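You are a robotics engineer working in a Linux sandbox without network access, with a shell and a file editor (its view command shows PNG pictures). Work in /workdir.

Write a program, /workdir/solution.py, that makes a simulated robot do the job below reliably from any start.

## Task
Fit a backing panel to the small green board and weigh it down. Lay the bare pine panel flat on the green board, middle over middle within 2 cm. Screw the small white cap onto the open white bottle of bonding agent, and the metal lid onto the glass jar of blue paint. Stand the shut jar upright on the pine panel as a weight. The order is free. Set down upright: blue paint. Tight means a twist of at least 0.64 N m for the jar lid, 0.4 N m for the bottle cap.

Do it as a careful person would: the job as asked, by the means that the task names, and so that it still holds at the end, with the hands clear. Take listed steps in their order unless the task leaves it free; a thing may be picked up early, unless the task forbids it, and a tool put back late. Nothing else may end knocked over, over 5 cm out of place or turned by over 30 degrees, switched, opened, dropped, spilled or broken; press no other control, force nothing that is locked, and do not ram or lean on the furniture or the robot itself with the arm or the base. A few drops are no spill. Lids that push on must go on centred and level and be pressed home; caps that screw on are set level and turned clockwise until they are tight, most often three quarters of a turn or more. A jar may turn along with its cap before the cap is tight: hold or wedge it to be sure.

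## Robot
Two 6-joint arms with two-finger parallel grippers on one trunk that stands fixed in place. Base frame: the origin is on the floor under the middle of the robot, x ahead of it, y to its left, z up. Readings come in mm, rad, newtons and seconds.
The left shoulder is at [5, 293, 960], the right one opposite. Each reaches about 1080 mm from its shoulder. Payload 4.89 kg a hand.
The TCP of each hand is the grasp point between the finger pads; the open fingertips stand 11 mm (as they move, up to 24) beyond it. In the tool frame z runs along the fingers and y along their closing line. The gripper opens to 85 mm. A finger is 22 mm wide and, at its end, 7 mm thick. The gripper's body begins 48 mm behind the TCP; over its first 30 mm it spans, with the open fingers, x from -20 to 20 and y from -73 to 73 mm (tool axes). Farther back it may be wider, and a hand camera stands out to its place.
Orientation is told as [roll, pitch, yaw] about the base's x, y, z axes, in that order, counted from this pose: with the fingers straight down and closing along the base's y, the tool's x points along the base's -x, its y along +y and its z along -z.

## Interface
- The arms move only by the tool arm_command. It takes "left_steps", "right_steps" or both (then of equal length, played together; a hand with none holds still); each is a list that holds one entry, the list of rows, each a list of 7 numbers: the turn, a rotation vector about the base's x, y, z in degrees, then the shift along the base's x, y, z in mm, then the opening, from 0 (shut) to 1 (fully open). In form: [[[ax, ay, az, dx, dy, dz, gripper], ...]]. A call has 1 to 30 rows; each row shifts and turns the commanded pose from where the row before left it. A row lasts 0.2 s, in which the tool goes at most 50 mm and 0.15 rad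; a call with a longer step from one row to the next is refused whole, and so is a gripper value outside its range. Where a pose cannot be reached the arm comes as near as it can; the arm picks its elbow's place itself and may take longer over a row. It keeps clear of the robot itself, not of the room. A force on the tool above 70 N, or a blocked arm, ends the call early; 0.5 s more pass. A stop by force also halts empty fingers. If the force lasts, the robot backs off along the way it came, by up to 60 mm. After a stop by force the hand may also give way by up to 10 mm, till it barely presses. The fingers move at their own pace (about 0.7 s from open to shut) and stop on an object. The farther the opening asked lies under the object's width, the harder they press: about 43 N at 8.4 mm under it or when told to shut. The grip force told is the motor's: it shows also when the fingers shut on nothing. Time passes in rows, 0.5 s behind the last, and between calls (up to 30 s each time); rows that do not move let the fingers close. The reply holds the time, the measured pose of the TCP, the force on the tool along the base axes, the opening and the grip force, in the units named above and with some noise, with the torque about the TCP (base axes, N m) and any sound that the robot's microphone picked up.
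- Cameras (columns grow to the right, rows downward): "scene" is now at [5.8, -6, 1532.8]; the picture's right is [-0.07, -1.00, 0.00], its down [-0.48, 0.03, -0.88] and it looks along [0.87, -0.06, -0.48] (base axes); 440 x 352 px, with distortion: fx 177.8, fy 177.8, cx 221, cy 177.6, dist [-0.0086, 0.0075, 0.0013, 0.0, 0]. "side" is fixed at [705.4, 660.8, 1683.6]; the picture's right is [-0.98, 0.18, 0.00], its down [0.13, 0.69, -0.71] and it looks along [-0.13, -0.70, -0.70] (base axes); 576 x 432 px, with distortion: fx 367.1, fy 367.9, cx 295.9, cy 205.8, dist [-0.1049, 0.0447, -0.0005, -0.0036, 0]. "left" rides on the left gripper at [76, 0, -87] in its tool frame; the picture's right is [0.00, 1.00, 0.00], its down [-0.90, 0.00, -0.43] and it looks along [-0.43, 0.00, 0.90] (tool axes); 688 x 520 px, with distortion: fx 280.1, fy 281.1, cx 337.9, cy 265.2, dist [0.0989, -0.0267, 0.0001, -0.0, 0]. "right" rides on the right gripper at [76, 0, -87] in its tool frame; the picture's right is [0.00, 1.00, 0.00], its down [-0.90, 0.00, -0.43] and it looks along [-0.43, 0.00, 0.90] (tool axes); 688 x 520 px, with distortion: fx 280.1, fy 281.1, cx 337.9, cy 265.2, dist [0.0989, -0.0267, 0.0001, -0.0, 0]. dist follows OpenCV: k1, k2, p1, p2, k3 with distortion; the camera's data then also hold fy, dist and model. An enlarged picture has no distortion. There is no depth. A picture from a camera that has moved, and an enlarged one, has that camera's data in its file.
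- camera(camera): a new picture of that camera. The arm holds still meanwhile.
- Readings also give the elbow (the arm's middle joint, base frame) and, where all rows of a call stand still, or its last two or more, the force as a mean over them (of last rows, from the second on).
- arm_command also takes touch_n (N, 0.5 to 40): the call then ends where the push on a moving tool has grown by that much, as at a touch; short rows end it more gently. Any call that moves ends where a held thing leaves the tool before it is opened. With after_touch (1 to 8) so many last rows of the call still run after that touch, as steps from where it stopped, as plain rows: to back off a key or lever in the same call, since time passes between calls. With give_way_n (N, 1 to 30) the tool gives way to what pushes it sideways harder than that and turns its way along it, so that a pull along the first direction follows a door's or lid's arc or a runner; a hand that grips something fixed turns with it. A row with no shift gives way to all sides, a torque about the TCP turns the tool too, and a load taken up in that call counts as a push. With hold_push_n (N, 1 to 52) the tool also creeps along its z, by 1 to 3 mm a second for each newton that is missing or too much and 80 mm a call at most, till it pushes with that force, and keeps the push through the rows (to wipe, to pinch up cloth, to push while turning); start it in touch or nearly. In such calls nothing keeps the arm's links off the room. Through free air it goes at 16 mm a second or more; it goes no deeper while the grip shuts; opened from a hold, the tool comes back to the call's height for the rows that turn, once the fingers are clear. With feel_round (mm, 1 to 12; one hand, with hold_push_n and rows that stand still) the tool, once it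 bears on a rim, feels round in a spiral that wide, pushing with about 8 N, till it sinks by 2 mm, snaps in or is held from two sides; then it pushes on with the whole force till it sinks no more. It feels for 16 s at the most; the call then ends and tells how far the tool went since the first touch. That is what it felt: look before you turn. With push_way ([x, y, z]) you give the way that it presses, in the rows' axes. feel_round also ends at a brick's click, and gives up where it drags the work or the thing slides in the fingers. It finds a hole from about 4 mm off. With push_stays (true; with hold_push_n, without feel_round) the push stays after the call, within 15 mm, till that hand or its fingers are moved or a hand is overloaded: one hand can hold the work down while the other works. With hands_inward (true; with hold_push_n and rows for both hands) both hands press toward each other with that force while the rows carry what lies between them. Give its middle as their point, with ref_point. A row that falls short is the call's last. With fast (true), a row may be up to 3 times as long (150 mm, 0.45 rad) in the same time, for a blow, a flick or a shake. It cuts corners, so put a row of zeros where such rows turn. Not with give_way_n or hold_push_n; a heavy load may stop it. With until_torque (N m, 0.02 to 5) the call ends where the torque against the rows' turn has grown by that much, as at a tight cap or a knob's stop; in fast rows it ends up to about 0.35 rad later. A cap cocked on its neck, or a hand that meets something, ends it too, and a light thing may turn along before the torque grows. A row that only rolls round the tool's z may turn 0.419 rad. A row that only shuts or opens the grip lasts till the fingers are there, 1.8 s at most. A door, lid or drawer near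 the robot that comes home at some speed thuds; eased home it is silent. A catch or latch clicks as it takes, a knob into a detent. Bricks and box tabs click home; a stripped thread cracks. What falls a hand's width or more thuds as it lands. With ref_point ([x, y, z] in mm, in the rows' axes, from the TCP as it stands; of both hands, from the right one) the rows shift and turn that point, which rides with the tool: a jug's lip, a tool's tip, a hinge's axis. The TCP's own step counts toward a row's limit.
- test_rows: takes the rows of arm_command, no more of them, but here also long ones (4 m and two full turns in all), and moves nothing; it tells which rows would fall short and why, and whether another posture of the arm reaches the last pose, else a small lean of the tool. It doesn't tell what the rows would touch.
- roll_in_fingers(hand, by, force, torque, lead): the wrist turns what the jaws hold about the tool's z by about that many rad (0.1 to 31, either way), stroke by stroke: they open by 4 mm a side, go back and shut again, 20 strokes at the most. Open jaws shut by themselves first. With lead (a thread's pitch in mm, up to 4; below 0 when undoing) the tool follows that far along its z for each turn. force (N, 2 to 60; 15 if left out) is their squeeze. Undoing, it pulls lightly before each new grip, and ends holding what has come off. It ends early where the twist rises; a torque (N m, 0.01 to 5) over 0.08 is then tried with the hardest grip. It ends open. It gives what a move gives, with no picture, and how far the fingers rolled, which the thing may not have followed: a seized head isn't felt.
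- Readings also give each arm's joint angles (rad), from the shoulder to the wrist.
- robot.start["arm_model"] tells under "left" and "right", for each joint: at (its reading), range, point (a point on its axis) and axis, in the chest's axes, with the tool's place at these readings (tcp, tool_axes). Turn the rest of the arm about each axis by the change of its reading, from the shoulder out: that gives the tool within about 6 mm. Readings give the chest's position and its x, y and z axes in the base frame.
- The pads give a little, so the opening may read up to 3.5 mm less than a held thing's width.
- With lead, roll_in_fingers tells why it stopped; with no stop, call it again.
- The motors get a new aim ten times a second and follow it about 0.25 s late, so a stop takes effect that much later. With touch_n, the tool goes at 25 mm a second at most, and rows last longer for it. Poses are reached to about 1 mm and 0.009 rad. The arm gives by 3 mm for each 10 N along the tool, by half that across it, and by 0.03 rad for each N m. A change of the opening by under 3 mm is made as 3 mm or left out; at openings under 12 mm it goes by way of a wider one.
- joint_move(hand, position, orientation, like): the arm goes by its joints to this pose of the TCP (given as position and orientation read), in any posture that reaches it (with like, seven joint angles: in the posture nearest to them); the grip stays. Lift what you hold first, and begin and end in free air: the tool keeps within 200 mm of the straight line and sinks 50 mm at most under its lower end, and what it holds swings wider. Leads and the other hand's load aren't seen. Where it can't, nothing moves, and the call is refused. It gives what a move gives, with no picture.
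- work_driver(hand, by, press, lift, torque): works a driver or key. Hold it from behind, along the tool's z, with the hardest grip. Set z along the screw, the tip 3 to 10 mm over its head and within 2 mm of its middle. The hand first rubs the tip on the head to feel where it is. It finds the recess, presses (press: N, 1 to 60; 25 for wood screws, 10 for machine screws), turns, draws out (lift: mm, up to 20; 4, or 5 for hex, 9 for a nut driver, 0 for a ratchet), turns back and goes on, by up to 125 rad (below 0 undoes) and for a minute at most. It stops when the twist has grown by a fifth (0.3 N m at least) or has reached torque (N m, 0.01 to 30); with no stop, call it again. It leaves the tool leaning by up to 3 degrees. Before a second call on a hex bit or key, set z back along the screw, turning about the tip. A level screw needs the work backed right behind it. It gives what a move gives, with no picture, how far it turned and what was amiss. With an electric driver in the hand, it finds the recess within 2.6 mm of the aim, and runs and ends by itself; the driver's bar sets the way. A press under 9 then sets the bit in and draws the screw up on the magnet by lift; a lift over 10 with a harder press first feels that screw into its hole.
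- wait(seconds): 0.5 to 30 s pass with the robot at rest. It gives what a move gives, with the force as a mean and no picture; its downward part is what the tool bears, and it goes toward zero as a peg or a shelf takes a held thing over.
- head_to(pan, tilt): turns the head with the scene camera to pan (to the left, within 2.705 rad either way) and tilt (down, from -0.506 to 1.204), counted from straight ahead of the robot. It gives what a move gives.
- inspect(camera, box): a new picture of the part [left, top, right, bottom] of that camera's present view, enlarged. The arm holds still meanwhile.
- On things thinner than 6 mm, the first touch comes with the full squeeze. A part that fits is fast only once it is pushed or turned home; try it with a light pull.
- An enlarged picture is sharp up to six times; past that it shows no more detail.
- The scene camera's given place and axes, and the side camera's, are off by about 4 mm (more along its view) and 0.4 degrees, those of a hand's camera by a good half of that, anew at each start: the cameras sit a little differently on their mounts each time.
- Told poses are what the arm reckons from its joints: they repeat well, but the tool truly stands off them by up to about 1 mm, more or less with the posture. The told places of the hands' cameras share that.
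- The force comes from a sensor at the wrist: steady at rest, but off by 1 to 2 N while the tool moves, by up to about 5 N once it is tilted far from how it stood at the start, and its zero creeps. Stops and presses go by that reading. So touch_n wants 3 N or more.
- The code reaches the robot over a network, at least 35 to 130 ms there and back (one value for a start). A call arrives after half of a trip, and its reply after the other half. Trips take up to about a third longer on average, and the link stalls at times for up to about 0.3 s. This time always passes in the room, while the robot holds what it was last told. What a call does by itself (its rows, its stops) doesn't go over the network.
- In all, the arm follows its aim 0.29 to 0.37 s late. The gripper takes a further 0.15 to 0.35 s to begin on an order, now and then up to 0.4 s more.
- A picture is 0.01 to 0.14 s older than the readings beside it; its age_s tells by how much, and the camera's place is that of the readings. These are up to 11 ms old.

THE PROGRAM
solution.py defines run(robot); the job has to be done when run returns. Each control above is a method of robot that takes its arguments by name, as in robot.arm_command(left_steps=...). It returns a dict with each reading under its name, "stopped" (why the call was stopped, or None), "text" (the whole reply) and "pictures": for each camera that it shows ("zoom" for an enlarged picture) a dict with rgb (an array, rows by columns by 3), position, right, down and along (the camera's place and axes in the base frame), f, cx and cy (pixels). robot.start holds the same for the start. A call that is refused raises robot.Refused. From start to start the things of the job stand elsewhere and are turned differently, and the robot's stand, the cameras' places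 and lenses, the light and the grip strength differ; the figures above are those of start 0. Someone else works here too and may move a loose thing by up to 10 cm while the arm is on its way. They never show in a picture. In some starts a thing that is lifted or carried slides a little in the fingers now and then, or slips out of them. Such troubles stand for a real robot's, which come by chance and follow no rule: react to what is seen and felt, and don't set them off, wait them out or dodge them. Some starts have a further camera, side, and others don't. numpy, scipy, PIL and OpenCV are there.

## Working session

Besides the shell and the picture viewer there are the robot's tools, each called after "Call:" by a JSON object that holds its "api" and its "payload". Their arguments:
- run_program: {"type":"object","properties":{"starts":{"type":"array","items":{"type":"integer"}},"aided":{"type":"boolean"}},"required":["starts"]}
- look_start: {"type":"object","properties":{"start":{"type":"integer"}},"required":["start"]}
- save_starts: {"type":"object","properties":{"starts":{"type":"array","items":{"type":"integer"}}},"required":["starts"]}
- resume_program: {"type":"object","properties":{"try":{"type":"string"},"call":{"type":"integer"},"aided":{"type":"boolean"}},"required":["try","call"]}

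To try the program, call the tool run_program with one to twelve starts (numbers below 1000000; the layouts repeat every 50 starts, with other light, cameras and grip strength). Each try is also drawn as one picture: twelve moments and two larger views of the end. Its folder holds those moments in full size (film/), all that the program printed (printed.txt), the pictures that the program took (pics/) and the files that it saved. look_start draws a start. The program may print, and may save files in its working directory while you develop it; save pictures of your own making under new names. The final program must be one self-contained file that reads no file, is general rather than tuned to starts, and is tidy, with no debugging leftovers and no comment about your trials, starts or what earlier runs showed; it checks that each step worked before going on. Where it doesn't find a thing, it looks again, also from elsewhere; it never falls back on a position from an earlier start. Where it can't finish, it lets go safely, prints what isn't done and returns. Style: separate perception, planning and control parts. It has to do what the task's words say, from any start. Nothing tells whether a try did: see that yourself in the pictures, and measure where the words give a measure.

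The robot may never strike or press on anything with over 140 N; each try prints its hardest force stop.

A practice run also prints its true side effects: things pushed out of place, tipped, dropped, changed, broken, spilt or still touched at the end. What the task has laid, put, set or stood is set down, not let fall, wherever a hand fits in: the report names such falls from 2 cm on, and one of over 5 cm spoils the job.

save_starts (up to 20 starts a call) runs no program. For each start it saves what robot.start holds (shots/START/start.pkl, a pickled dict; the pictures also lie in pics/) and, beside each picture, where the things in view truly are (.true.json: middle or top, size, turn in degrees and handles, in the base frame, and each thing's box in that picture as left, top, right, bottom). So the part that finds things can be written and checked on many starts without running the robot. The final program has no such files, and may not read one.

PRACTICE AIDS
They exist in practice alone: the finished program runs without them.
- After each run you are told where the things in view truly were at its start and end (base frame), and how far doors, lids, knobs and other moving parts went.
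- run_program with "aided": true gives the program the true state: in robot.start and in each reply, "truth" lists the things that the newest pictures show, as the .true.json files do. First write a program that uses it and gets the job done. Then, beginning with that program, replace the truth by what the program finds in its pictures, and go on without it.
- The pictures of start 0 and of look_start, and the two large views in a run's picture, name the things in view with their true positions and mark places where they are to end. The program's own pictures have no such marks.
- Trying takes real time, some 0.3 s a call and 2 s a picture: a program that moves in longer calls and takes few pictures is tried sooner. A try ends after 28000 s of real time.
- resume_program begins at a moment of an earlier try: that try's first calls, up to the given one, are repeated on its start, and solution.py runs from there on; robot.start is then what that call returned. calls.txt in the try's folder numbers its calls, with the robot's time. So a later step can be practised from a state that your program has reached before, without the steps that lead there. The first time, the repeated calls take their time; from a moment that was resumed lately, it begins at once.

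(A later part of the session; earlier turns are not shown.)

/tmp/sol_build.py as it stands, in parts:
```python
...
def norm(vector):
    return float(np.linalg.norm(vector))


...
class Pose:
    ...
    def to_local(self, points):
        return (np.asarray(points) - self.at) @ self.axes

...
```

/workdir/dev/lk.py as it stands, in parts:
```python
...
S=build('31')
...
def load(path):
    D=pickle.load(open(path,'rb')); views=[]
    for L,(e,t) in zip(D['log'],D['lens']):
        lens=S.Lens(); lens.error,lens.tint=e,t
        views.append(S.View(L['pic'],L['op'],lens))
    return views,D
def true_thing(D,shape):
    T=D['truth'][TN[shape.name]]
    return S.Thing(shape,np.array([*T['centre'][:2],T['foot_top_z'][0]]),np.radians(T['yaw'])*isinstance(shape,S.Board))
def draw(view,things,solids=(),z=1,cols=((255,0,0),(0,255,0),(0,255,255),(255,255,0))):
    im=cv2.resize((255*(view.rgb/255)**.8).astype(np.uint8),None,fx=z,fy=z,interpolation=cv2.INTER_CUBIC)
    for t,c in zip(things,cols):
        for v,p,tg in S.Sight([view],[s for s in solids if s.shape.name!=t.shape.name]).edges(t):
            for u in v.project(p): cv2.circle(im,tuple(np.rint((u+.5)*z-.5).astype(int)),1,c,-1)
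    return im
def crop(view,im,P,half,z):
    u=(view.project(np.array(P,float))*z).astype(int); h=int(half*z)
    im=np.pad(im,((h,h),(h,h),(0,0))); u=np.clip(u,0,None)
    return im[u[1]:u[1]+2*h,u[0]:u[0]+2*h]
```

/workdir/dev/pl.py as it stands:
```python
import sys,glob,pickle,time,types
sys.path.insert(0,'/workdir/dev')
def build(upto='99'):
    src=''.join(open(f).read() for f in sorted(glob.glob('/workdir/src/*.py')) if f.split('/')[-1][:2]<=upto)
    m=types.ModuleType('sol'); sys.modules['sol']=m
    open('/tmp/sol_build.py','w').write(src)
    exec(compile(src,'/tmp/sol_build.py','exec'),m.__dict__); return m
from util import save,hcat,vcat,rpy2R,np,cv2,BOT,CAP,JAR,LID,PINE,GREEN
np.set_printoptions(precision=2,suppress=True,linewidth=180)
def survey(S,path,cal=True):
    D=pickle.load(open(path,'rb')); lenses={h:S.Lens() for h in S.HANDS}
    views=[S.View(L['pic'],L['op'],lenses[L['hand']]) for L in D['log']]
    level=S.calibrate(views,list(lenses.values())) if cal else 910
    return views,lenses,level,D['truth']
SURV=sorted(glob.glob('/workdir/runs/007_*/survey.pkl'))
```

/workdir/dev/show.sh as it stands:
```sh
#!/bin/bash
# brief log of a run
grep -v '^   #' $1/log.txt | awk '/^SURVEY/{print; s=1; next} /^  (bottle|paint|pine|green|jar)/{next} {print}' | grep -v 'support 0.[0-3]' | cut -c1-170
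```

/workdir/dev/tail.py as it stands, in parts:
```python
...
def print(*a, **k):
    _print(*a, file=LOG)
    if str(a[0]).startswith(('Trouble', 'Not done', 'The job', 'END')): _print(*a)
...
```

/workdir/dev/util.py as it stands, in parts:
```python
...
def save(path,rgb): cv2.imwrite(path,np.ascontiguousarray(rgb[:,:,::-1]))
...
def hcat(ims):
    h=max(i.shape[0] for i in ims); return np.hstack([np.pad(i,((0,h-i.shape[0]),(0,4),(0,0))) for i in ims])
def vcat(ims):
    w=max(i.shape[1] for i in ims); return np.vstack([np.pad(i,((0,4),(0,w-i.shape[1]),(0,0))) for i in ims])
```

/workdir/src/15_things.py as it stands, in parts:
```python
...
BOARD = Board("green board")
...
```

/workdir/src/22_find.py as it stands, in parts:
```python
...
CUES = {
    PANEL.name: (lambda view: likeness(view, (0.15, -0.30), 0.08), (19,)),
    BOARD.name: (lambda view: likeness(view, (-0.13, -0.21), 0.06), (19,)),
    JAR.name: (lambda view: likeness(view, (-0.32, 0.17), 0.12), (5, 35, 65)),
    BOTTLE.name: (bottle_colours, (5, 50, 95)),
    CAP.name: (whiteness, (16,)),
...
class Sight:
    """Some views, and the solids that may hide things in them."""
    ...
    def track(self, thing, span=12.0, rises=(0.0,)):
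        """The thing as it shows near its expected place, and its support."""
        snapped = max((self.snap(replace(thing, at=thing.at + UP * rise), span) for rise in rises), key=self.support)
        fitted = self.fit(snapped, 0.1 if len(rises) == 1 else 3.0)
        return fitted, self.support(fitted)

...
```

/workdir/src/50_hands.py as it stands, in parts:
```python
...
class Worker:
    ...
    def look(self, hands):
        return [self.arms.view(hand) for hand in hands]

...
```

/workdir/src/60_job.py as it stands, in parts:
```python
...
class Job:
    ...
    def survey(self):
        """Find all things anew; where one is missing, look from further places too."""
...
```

```bash
cd /workdir && mkdir -p view && cat > /tmp/v.py <<'EOF'
import sys; sys.path.insert(0,'/workdir/dev')
from lk import *
import glob
rows=[]
for run,k in (('104',2),('113',1),('102',1)):
    p=sorted(glob.glob(f'runs/014_start{run}/*survey.pkl'))[k]
    views,D=load(p); t=true_thing(D,S.BOARD); a=[];b=[]
    for v in [views[i] for i in (0,2,4)]:
        g=S.CUES[S.BOARD.name][0](v)
        a.append(crop(v,draw(v,[],z=1),t.at,105,1))
        a.append(crop(v,np.dstack([g*255]*3).astype(np.uint8),t.at,105,1))
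    rows.append(hcat(a))
save('view/a.png',vcat(rows))
EOF
python /tmp/v.py; dev/show.sh runs/014_start102 | head -22 | cut -c1-130;  dev/show.sh runs/014_start109 | grep -v track | cut -c1-130
```

```text
SURVEY #9 t8 level 908.9 cpu 3.7  
STEP lay [12. 20.]
  track pine panel moved [-0.49  0.72  0.59] support 0.73 err [ 0.1  -0.54 -0.66] dyaw 0.2
  track pine panel moved [1.21 1.46 0.58] support 0.73 err [ 0.21 -0.54 -0.68] dyaw 0.2
      truth: mple board [670.0, -200.0, 995.0] -> [629.0, 313.0, 997.0] tilt 1
  track green board moved [-0.34 -0.02  0.45] support 0.69 err [-0.3  -1.19 -0.7 ] dyaw 0.0
  track green board moved [-1.13 -1.09  0.55] support 0.69 err [-0.13 -1.09 -0.6 ] dyaw 0.1
      truth: mple board [629.0, 313.0, 997.0] -> [629.0, 313.0, 946.0] tilt 0
      truth: mple board [629.0, 314.0, 919.0] -> [684.0, 298.0, 919.0] tilt 0
SURVEY #41 t77 level 908.9 cpu 4.6  
STEP carry paint jar [879.92  47.13 909.13] -> [609.   -90.   908.86] right lean 30
  track paint jar moved [ 2.27 -0.35  0.05] support 0.64 err [ 3.19 -1.22 -0.82]
  track paint jar moved [ 0.39 -0.2   0.03] support 0.64 err [ 3.39 -1.2  -0.84]
      truth:  paint jar [879.0, 47.0, 962.0] -> [606.0, -90.0, 973.0] tilt 0
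SURVEY #65 t128 level 908.9 cpu 4.8  
STEP shut paint jar
  track paint jar moved [-1.23 -0.29 -0.39] support 0.83 err [-0.11 -0.3  -0.26]
  track paint jar moved [-6.12  5.66 -0.5 ] support 0.83 err [-0.12 -0.34 -0.38]
  track jar lid moved [ 0.11  0.46 -0.41] support 0.84 err [-0.17 -0.53 -0.88]
  track jar lid moved [-0.12 -3.53 -0.41] support 0.84 err [-0.12 -0.53 -0.88]
      truth: jar lid [630.0, 200.0, 918.0] -> [575.0, -46.0, 1051.0] tilt 0
  track jar lid moved [-0.63  0.22 -0.96] support 0.79 err [-0.89 -0.57 -1.89]
SURVEY #9 t8 level 910.0 cpu 3.5  
STEP lay [12. 28.]
      truth: mple board [671.0, -250.0, 995.0] -> [697.0, 279.0, 998.0] tilt 1
      truth: mple board [697.0, 280.0, 919.0] -> [628.0, 296.0, 919.0] tilt 0
      truth: mple board [698.0, 278.0, 998.0] -> [629.0, 296.0, 1010.0] tilt 1
      truth: mple board [629.0, 296.0, 1010.0] -> [630.0, 296.0, 947.0] tilt 1
SURVEY #44 t81 level 910.0 cpu 4.7  
STEP carry paint jar [907.87  50.92 910.39] -> [ 610.5  -150.    910.03] left lean 30
      truth:  paint jar [908.0, 51.0, 962.0] -> [609.0, -150.0, 973.0] tilt 0
SURVEY #68 t135 level 910.0 cpu 4.9  
STEP shut paint jar
Trouble: stopped in row 8 (left hand): the held thing left the tool; the commanded pose is now the measured one
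SURVEY #100 t207 level 910.0 cpu 5.2  
STEP shut paint jar
      truth: jar lid [629.0, 150.0, 918.0] -> [629.0, 26.0, 917.0] tilt 0
Trouble: stopped in row 21 (left hand): the held thing left the tool; the commanded pose is now the measured one
SURVEY #133 t283 level 910.0 cpu 5.0  
STEP carry bottle [931.03 -70.66 911.28] -> [612.   135.   910.03] right lean 45
      truth: ent bottle [932.0, -70.0, 977.0] -> [899.0, -49.0, 976.0] tilt 0
Trouble: stopped in row 8 (right hand): the held thing left the tool; the commanded pose is now the measured one
SURVEY #155 t326 level 910.0 cpu 4.7  
STEP carry bottle [898.38 -49.41 910.89] -> [606.   165.   910.03] left lean 45
      truth: ent bottle [899.0, -49.0, 977.0] -> [606.0, 166.0, 988.0] tilt 0
SURVEY #179 t377 level 910.0 cpu 4.9  
STEP shut bottle
      truth: bottle cap [649.0, -50.0, 918.0] -> [626.0, 110.0, 1089.0] tilt 0
      truth: bottle cap [626.0, 110.0, 1089.0] -> [597.0, 171.0, 1082.0] tilt 0
      truth: bottle cap [606.0, 165.0, 1081.0] -> [605.0, 166.0, 1057.0] tilt 0
  depths 6.9 -> 11.7
  torques bottle cap [-0.33  0.27  0.41  0.49  0.53  0.58  0.09]
SURVEY #228 t489 level 910.0 cpu 5.1  
STEP carry bottle [606.   165.27 909.38] -> [931.79 -69.75 911.28] left lean 30
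      truth: ent bottle [606.0, 165.0, 977.0] -> [931.0, -69.0, 990.0] tilt 0
      truth: bottle cap [606.0, 165.0, 1040.0] -> [931.0, -69.0, 1053.0] tilt 0
SURVEY #252 t543 level 910.0 cpu 4.7  
STEP shut paint jar
      truth: jar lid [629.0, 26.0, 918.0] -> [582.0, -105.0, 1055.0] tilt 1
      truth: jar lid [582.0, -105.0, 1055.0] -> [611.0, -151.0, 1053.0] tilt 1
      truth: jar lid [611.0, -151.0, 1053.0] -> [610.0, -151.0, 1027.0] tilt 0
  depths 10.7 -> 16.6
  torques jar lid [-0.42  0.3   0.5   0.57  0.76  0.9   0.07]
SURVEY #297 t648 level 910.0 cpu 5.2  
STEP carry paint jar [ 609.2  -150.87  909.73] -> [630.6  295.08 947.05] left lean 0
      truth:  paint jar [609.0, -151.0, 961.0] -> [631.0, 295.0, 1010.0] tilt 0
      truth: jar lid [609.0, -151.0, 1009.0] -> [631.0, 295.0, 1058.0] tilt 0
SURVEY #321 t700 level 910.0 cpu 5.0  
The job is done.
END t 708.5 cpu 72
```

View /workdir/view/a.png

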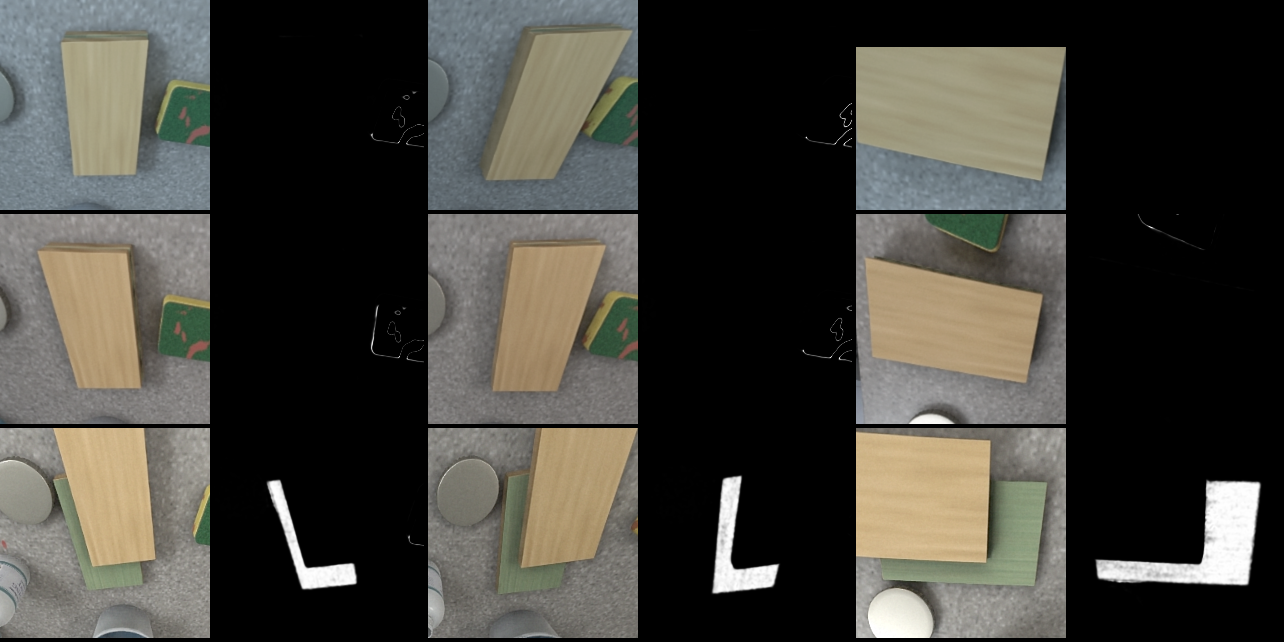

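```bash
cd /workdir && awk '/STEP lay/{p++} /^SURVEY/&&p{exit} p' runs/014_start102/log.txt | tail -15 | cut -c1-200 | head -11; echo; awk '/STEP shut paint/{p=1} p' runs/014_start109/log.txt | grep -B4 -A7 'left the tool;.*' | grep -v '^Trouble' | cut -c1-170 | head -40; echo; awk '/^SURVEY #252/{p=1} /^SURVEY #297/{p=0} p' runs/014_start109/log.txt | sed -n '7,36p' | cut -c1-150
```

```text
   #23 t48 l1 [622.2, 369.0, 1007.8] F[0.2, 10.8, -0.8] M-0.06 op85.1 g0.0 q-1.68 r1 [637.8, 254.2, 1005.7] F[0.1, -11.2, -0.9] M0.19 op85.1 g0.4 q-1.05   
   #24 t49 l0 [622.2, 369.0, 1007.8] F[0.2, 10.9, -0.8] M-0.04 op85.1 g0.0 q-1.68 r0 [637.8, 254.2, 1005.7] F[0.2, -11.2, -0.9] M0.2 op85.1 g0.9 q-1.05 {'seconds': 0.5}  
  track green board moved [-0.34 -0.02  0.45] support 0.69 err [-0.3  -1.19 -0.7 ] dyaw 0.0
  track green board moved [-1.13 -1.09  0.55] support 0.69 err [-0.13 -1.09 -0.6 ] dyaw 0.1
   #27 t52 l11 [621.9, 369.6, 957.0] F[-0.3, 10.6, -0.3] M-0.08 op85.1 g0.1 q-1.68 r11 [637.5, 254.6, 954.2] F[1.0, -10.7, -1.1] M0.21 op85.1 g0.3 q-1.05   
      truth: mple board [629.0, 313.0, 997.0] -> [629.0, 313.0, 946.0] tilt 0
      truth: mple board [629.0, 314.0, 919.0] -> [684.0, 298.0, 919.0] tilt 0
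   #28 t55 l13 [621.7, 369.3, 948.8] F[0.5, 1.9, -0.6] M-0.06 op85.1 g0.0 q-1.68 r13 [637.6, 254.1, 947.4] F[0.7, -1.6, -0.5] M0.08 op85.1 g0.6 q-1.05 {'touch_n': 4} stopped in row 9 (left hand): the 
   #29 t57 l9 [621.1, 379.6, 949.2] F[0.5, -0.4, -0.5] M-0.03 op85.1 g0.1 q-1.70 r9 [639.1, 244.5, 946.8] F[0.2, 0.3, -0.7] M0.02 op85.1 g0.1 q-1.06   
   #30 t60 l7 [620.7, 379.8, 1028.9] F[0.2, -0.2, -1.1] M-0.03 op85.1 g0.0 q-1.70 r7 [639.3, 244.3, 1026.9] F[0.1, -0.4, -1.0] M-0.01 op85.1 g0.0 q-1.06   
   #31 t63 l13 [399.9, 429.6, 1230.3] F[0.7, -0.1, -0.2] M0.0 op85.1 g0.1 q-0.43   

   #78 t168 l2 [630.8, 149.5, 998.2] F[-0.1, -0.3, 0.2] M0.01 op85.1 g0.1 q-0.30   
   #79 t172 l16 [629.7, 150.1, 927.7] F[0.3, -0.3, -0.1] M0.02 op85.1 g0.1 q-0.29 {'touch_n': 8}  
   #80 t174 l1 [629.6, 150.1, 927.9] F[0.4, -0.2, -0.2] M0.03 op73.3 g34.9 q-0.29   
   #81 t175 l0 [629.6, 150.1, 927.9] F[0.4, -0.1, 0.0] M0.03 op73.3 g34.8 q-0.29 r0 [607.5, -150.2, 954.2] F[1.3, -3.6, -1.5] M0.49 op79.9 g34.9 q0.08 {'seconds': 0.5}  
   #82 t177 l30 [629.2, 149.0, 1060.7] F[0.5, 0.1, 0.4] M-0.01 op41.9 g2.0 q-0.28  stopped in row 8 (left hand): the held thing left the tool; the commanded pose is now t
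   #83 t178 l0 [629.3, 149.0, 1060.5] F[0.4, 0.0, -0.3] M-0.01 op0.0 g25.0 q-0.28 r0 [607.5, -150.2, 954.2] F[1.3, -3.4, -1.6] M0.46 op79.9 g33.9 q0.08 {'seconds': 0.5}  
   #84 t180 l1 [629.3, 149.0, 1060.6] F[0.7, 0.0, -0.6] M-0.01 op4.0 g0.0 q-0.28   
   #85 t182 l1 [629.3, 149.0, 1060.6] F[0.5, -0.3, -0.9] M0.0 op85.1 g0.0 q-0.28   
   #86 t184 l8 [628.7, 148.9, 1130.4] F[0.2, 0.0, -0.6] M0.0 op85.1 g0.1 q-0.28   
   #87 t186 r1 [607.5, -150.1, 954.2] F[1.8, -3.2, -1.8] M0.43 op84.8 g0.1 q0.08   
   #88 t187 r1 [607.5, -150.1, 954.2] F[2.0, -3.2, -1.9] M0.43 op84.8 g0.0 q0.08   
   #89 t189 r9 [527.3, -149.9, 954.2] F[1.5, -3.5, -0.7] M0.48 op84.8 g0.2 q0.10   
   #90 t193 l13 [400.4, 430.0, 1230.3] F[0.6, 0.6, -0.2] M0.0 op85.1 g0.1 q-0.43   
   #91 t199 r27 [399.7, -429.7, 1230.4] F[0.4, 0.5, 0.1] M0.0 op84.8 g0.1 q-0.43   
   #92 t201 l6 [600.3, 339.1, 1229.3] F[0.4, -0.3, -0.1] M0.03 op85.1 g0.1 q-0.11 r6 [600.3, -339.7, 1229.1] F[0.7, -1.0, -0.5] M0.03 op84.4 g0.2 q-0.11   
   #95 t203 l6 [619.3, 135.6, 1229.9] F[0.7, 0.2, 0.6] M0.01 op85.1 g0.0 q0.28 r6 [619.9, -136.0, 1231.0] F[0.4, -0.7, -0.1] M0.01 op84.4 g0.0 q0.27   
   #98 t207 l13 [720.1, 231.1, 1150.3] F[1.0, -0.2, 0.3] M0.02 op85.1 g0.0 q-1.31 r13 [719.6, -228.9, 1148.6] F[-0.1, 0.0, -0.1] M-0.01 op84.4 g0.1 q-1.32   
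SURVEY #100 t207 level 910.0 cpu 5.2  
  bottle [931.44 -70.53 911.24] 0.70 err [-0.56 -0.53  1.24]
--
   #111 t243 l15 [630.1, 150.0, 927.5] F[-0.2, -0.2, 0.1] M0.04 op85.1 g0.0 q-0.56 {'touch_n': 8}  
   #112 t244 l2 [629.2, 150.1, 928.7] F[0.4, 0.0, -0.4] M0.01 op85.1 g0.1 q-0.56   
   #113 t246 l1 [629.2, 150.0, 928.8] F[0.4, 0.3, -0.2] M0.03 op74.0 g34.7 q-0.56   
   #114 t247 l0 [629.2, 150.0, 928.8] F[0.4, 0.5, 0.0] M0.03 op74.0 g34.1 q-0.56 r0 [607.0, -150.4, 954.2] F[0.5, -3.4, -1.6] M0.4 op79.9 g34.8 q0.09 {'seconds': 0.5}  
   #115 t252 l30 [621.1, 19.6, 1065.9] F[0.1, -0.1, -0.2] M0.01 op63.2 g0.5 q1.15  stopped in row 21 (left hand): the held thing left the tool; the commanded pose is now 
      truth: jar lid [629.0, 150.0, 918.0] -> [629.0, 26.0, 917.0] tilt 0
   #116 t253 l0 [621.3, 19.4, 1065.9] F[0.7, -0.2, 0.0] M0.0 op0.0 g28.5 q1.15 r0 [607.0, -150.4, 954.2] F[0.8, -4.0, -1.4] M0.5 op79.9 g34.3 q0.09 {'seconds': 0.5}  
   #117 t254 l1 [621.3, 19.3, 1066.0] F[0.6, 0.1, 0.1] M0.0 op4.0 g0.1 q1.15   
   #118 t256 l1 [621.3, 19.3, 1066.0] F[0.9, 0.1, 0.1] M0.01 op85.1 g0.1 q1.15   
   #119 t259 l8 [620.8, 19.2, 1136.0] F[0.2, -0.2, -0.5] M-0.01 op85.1 g0.0 q1.15   
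   #120 t261 r1 [607.0, -150.4, 954.2] F[1.2, -3.2, -1.4] M0.44 op84.8 g0.0 q0.09   
   #121 t262 r1 [607.0, -150.4, 954.2] F[1.1, -3.3, -1.4] M0.45 op84.8 g0.0 q0.09   
   #122 t264 r9 [526.7, -150.8, 953.9] F[1.6, -3.2, -1.4] M0.43 op84.8 g0.0 q0.11   
   #123 t268 l18 [399.9, 429.2, 1229.6] F[0.8, -0.6, -0.4] M0.02 op85.1 g0.0 q-0.43   
   #124 t275 r27 [400.3, -429.8, 1230.4] F[-0.1, 0.0, 0.0] M-0.02 op84.8 g0.0 q-0.44   
   #125 t277 l6 [600.1, 340.7, 1230.4] F[0.7, 0.2, 0.4] M0.01 op85.1 g0.1 q-0.11 r6 [599.2, -339.3, 1229.9] F[0.4, -0.8, 0.0] M0.02 op84.8 g0.0 q-0.11   
   #128 t279 l6 [620.2, 135.2, 1229.9] F[0.3, -0.4, 0.3] M0.03 op85.1 g0.0 q0.27 r6 [620.9, -135.5, 1228.8] F[0.5, -0.7, -0.1] M0.01 op84.8 g0.1 q0.28   
   #131 t283 l13 [720.1, 231.0, 1149.2] F[0.3, 0.1, -0.2] M0.02 op85.1 g0.1 q-1.32 r13 [720.5, -230.7, 1150.7] F[-0.2, 0.2, 0.2] M0.0 op84.8 g0.0 q-1.32   
SURVEY #133 t283 level 910.0 cpu 5.0  
  bottle [931.03 -70.66 911.28] 0.71 err [-0.97 -0.66  1.28]

   #253 t551 l13 [400.3, 429.1, 1229.6] F[0.9, -0.7, -0.1] M0.01 op85.1 g0.1 q-0.43 r13 [398.7, -429.5, 1230.0] F[-0.1, 0.4, 0.2] M0.0 op85.1 g0.1 q-0
STEP shut paint jar
   #254 t558 r27 [527.8, -150.2, 954.1] F[1.3, -3.3, -0.9] M0.47 op85.1 g0.1 q0.11   
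   #255 t563 l24 [609.1, -150.5, 1099.8] F[1.5, 0.5, 0.1] M-0.01 op85.1 g0.1 q0.01   
  track paint jar moved [ 0.07 -0.51 -0.07] support 0.77 err [1.01 0.31 0.61]
  track paint jar moved [-7.94  3.34 -0.09] support 0.77 err [1.06 0.34 0.59]
   #257 t565 r2 [526.8, -151.3, 955.1] F[0.9, -2.9, -0.9] M0.42 op85.1 g0.1 q0.11   
   #258 t569 r18 [607.1, -150.7, 954.5] F[1.2, -3.3, -1.4] M0.44 op85.1 g0.1 q0.08 {'touch_n': 8}  
   #259 t571 r1 [607.0, -150.7, 954.5] F[0.5, -2.8, -1.2] M0.35 op79.9 g34.6 q0.08   
   #260 t573 l7 [628.9, 25.9, 997.2] F[0.6, -0.6, 0.0] M0.02 op85.1 g0.1 q-0.11   
  track jar lid moved [0.12 0.07 0.02] support 0.76 err [-0.2  -0.35 -0.4 ]
  track jar lid moved [-1.2   2.65  0.02] support 0.76 err [-0.2  -0.35 -0.4 ]
   #262 t575 l2 [628.8, 25.8, 998.0] F[0.9, -0.5, -0.4] M0.02 op85.1 g0.0 q-0.11   
   #263 t579 l16 [628.8, 25.6, 927.1] F[0.4, 0.0, 0.3] M0.01 op85.1 g0.1 q-0.11 {'touch_n': 8}  
   #264 t581 l1 [628.8, 25.6, 927.4] F[0.6, 0.2, 0.7] M0.02 op72.7 g34.5 q-0.11   
   #265 t582 l0 [628.8, 25.6, 927.4] F[0.5, -0.2, 0.7] M0.02 op72.7 g33.8 q-0.11 r0 [607.0, -150.8, 954.5] F[1.8, -3.3, -1.2] M0.4 op79.9 g34.4 q0.08 
   #266 t589 l30 [581.8, -104.9, 1061.4] F[0.1, -0.4, -0.1] M0.0 op72.7 g35.1 q2.71   
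      truth: jar lid [629.0, 26.0, 918.0] -> [582.0, -105.0, 1055.0] tilt 1
  track jar lid moved [-0.71  0.48  2.45] support 0.77 err [-0.44  0.39 -1.24]
  track paint jar moved [-0.49  0.2  -0.12] support 0.89 err [0.56 0.53 0.57]
  track paint jar moved [ 0.55 -2.62 -0.02] support 0.89 err [0.55 0.38 0.66]
   #268 t590 l3 [610.7, -150.7, 1059.3] F[0.7, 1.1, 0.0] M-0.01 op72.7 g34.2 q2.75   
      truth: jar lid [582.0, -105.0, 1055.0] -> [611.0, -151.0, 1053.0] tilt 1
   #269 t592 l4 [609.8, -150.6, 1033.5] F[0.9, 0.1, 0.2] M0.01 op72.7 g34.4 q2.76   
      truth: jar lid [611.0, -151.0, 1053.0] -> [610.0, -151.0, 1027.0] tilt 0
   #270 t594 l16 [610.3, -150.8, 1026.9] F[0.5, -0.5, -0.1] M0.02 op72.7 g34.1 q2.76 {'touch_n': 4} stopped in row 9 (left hand): the force on the too
   #271 t598 l3 [609.3, -150.7, 1018.3] F[-0.6, 0.6, 0.8] M0.02 op72.7 g34.4 q2.76 {'hold_push_n': 8, 'feel_round': 4} stopped in row 3 (left hand): i
   #272 t600 l1 [609.3, -150.8, 1018.2] F[0.2, 0.2, 0.0] M0.0 op72.7 g1.3 q2.76   
   #273 t608 l30 [609.3, -150.9, 1012.3] F[0.6, -0.3, 0.2] M-0.44 op73.3 g33.2 q-1.63 {'hold_push_n': 6, 'until_torque': 0.2} stopped in row 26 (left 
  depths 10.7 -> 16.6
```

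```bash
cd /workdir && grep -c feel_round runs/014_*/log.txt | tr '\n' ' ' | sed 's/runs.014_start//g; s/.log.txt//g'; echo; grep -h -E 'depths|torques' runs/014_*/log.txt | paste - - | sed 's/  */ /g' | cut -c1-150; cat > /tmp/r.py <<'EOF'
import sys; sys.path.insert(0,'/workdir/dev')
from lk import *
import glob
for run in ('0','51','61'):
    fs=sorted(glob.glob(f'runs/010_start{run}/*look.pkl')); ns=[int(f.split('/')[-1][:3]) for f in fs]
    for k in range(1,len(fs)):
        if ns[k]-ns[k-1]==2:
            out=[]
            for f in fs[k-1:k+1]:
                views,D=load(f); tool=views[0].tool
                cl,co=(S.LID,S.JAR) if S.norm(true_thing(D,S.LID).at-tool.at)<40 else (S.CAP,S.BOTTLE)
                h,s=S.Sight(views).track(true_thing(D,cl),span=6,rises=(-4,-2,0,2))
                c,s2=S.Sight(views,[h]).track(true_thing(D,co))
                out.append(f'{cl.name} foot {tool.to_local(h.at)} {s:.2f} neck {c.at} {s2:.2f}')
            print(run,*out,sep='\n   ')
EOF
python /tmp/r.py
```

```text
101:0 102:1 103:0 104:0 105:0 106:0 107:0 108:0 109:1 110:0 112:1 113:0 
 depths 10.4 -> 13.6	 torques jar lid [-0.08 0.08 0.19 0.3 0.42 0.57 0.68 0.47 0.86 0.75 0.72 0.6 0.46 0.96 0.32]
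 depths 6.5 -> 11.5	 torques bottle cap [-0.04 0.1 0.19 0.27 0.36 0.43 0.5 0.54 0.5 0.51 0.56 0.14]
 depths 10.2 -> 13.8	 torques jar lid [-0.33 0.38 0.48 0.62 0.56 0.72 0.85 0.98 0.04]
 depths 5.5 -> 10.7	 torques bottle cap [-0.09 0.14 0.23 0.31 0.37 0.46 0.5 0.55 0.57 0.23]
 depths 9.7 -> 13.0	 torques jar lid [-0.03 0.28 0.43 0.54 0.66 0.77 0.86 0.88 0.88 1. 0.09]
 depths 6.1 -> 10.8	 torques bottle cap [-0.33 0.29 0.45 0.52 0.56 0.22]
 depths 10.7 -> 13.8	 torques jar lid [-0.35 0.42 0.51 0.67 0.52 0.82 0.88 0.92 0.06]
 depths 7.4 -> 12.4	 torques bottle cap [-0.27 0.39 0.48 0.53 0.58 0.1 ]
 depths 7.9 -> 13.6	 torques jar lid [-0.12 0.29 0.41 0.57 0.64 0.72 0.74 0.49 0.8 0.94 0.05]
 depths 6.8 -> 11.6	 torques bottle cap [-0.22 0.24 0.31 0.41 0.48 0.54 0.57 0.12]
 depths 10.0 -> 12.8	 torques jar lid [-0.69 0.07 0.68 0.83 0.87 0.97 0.04]
 depths 6.3 -> 11.1	 torques bottle cap [-0.35 0.23 0.47 0.53 0.56 0.11]
 depths 6.8 -> 12.0	 torques bottle cap [-0.25 0.24 0.29 0.39 0.47 0.52 0.56 0.13]
 depths 9.2 -> 16.0	 torques jar lid [-0.73 0.06 0.77 0.72 0.9 0.18]
 depths 9.5 -> 13.8	 torques jar lid [-0.08 0.13 0.27 0.41 0.51 0.6 0.25 0.76 0.91 -0.26]
 depths 6.9 -> 11.9	 torques bottle cap [-0.18 0.21 0.3 0.38 0.46 0.52 0.57 0.07]
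 depths 6.9 -> 11.7	 torques bottle cap [-0.33 0.27 0.41 0.49 0.53 0.58 0.09]
 depths 10.7 -> 16.6	 torques jar lid [-0.42 0.3 0.5 0.57 0.76 0.9 0.07]
 depths 9.3 -> 13.9	 torques jar lid [-0.31 0.33 0.48 0.43 0.6 0.84 0.82 0.9 0.06]
 depths 6.4 -> 11.4	 torques bottle cap [-0.22 0.24 0.31 0.39 0.48 0.51 0.55 0.59 0.18]
 depths 10.8 -> 13.8	 torques jar lid [-0.23 0.23 0.28 0.41 0.68 0.78 0.86 0.94 0.18]
 depths 7.1 -> 12.0	 torques bottle cap [-0.17 0.2 0.28 0.37 0.42 0.5 0.55 0.6 0.11]
 depths 10.1 -> 13.2	 torques jar lid [-0.46 0.33 0.63 0.82 0.89 0.9 0.05]
 depths 6.8 -> 11.8	 torques bottle cap [-0.28 0.28 0.36 0.44 0.51 0.56 0.09]
0
   jar lid foot [-1.84  0.4  19.75] 0.75 neck [606.95  32.26 910.07] 0.85
   jar lid foot [-1.76  0.51 19.6 ] 0.74 neck [606.77  31.97 910.06] 0.75
0
   bottle cap foot [-0.38  0.15 23.99] 0.64 neck [608.73  74.64 910.13] 0.88
   bottle cap foot [-0.21 -0.02 23.68] 0.50 neck [608.8   74.59 910.16] 0.65
51
   jar lid foot [-0.97  0.49 19.37] 0.77 neck [609.09 -86.65 909.92] 0.88
   jar lid foot [-1.5   0.43 20.08] 0.68 neck [610.46 -89.34 909.98] 0.60
51
   bottle cap foot [ 0.27  0.12 26.04] 0.65 neck [609.68 -89.02 910.52] 0.81
   bottle cap foot [ 0.2  -0.05 26.05] 0.52 neck [609.15 -88.81 910.03] 0.69
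61
   jar lid foot [-1.08  0.49 19.69] 0.75 neck [612.52  89.74 910.01] 0.86
   jar lid foot [-0.93  0.49 19.5 ] 0.66 neck [612.17  90.04 910.03] 0.70
61
   bottle cap foot [ 0.53 -0.03 26.5 ] 0.71 neck [609.1  -98.58 910.3 ] 0.81
   bottle cap foot [ 1.14 -0.13 25.64] 0.57 neck [609.14 -98.68 910.06] 0.70
```

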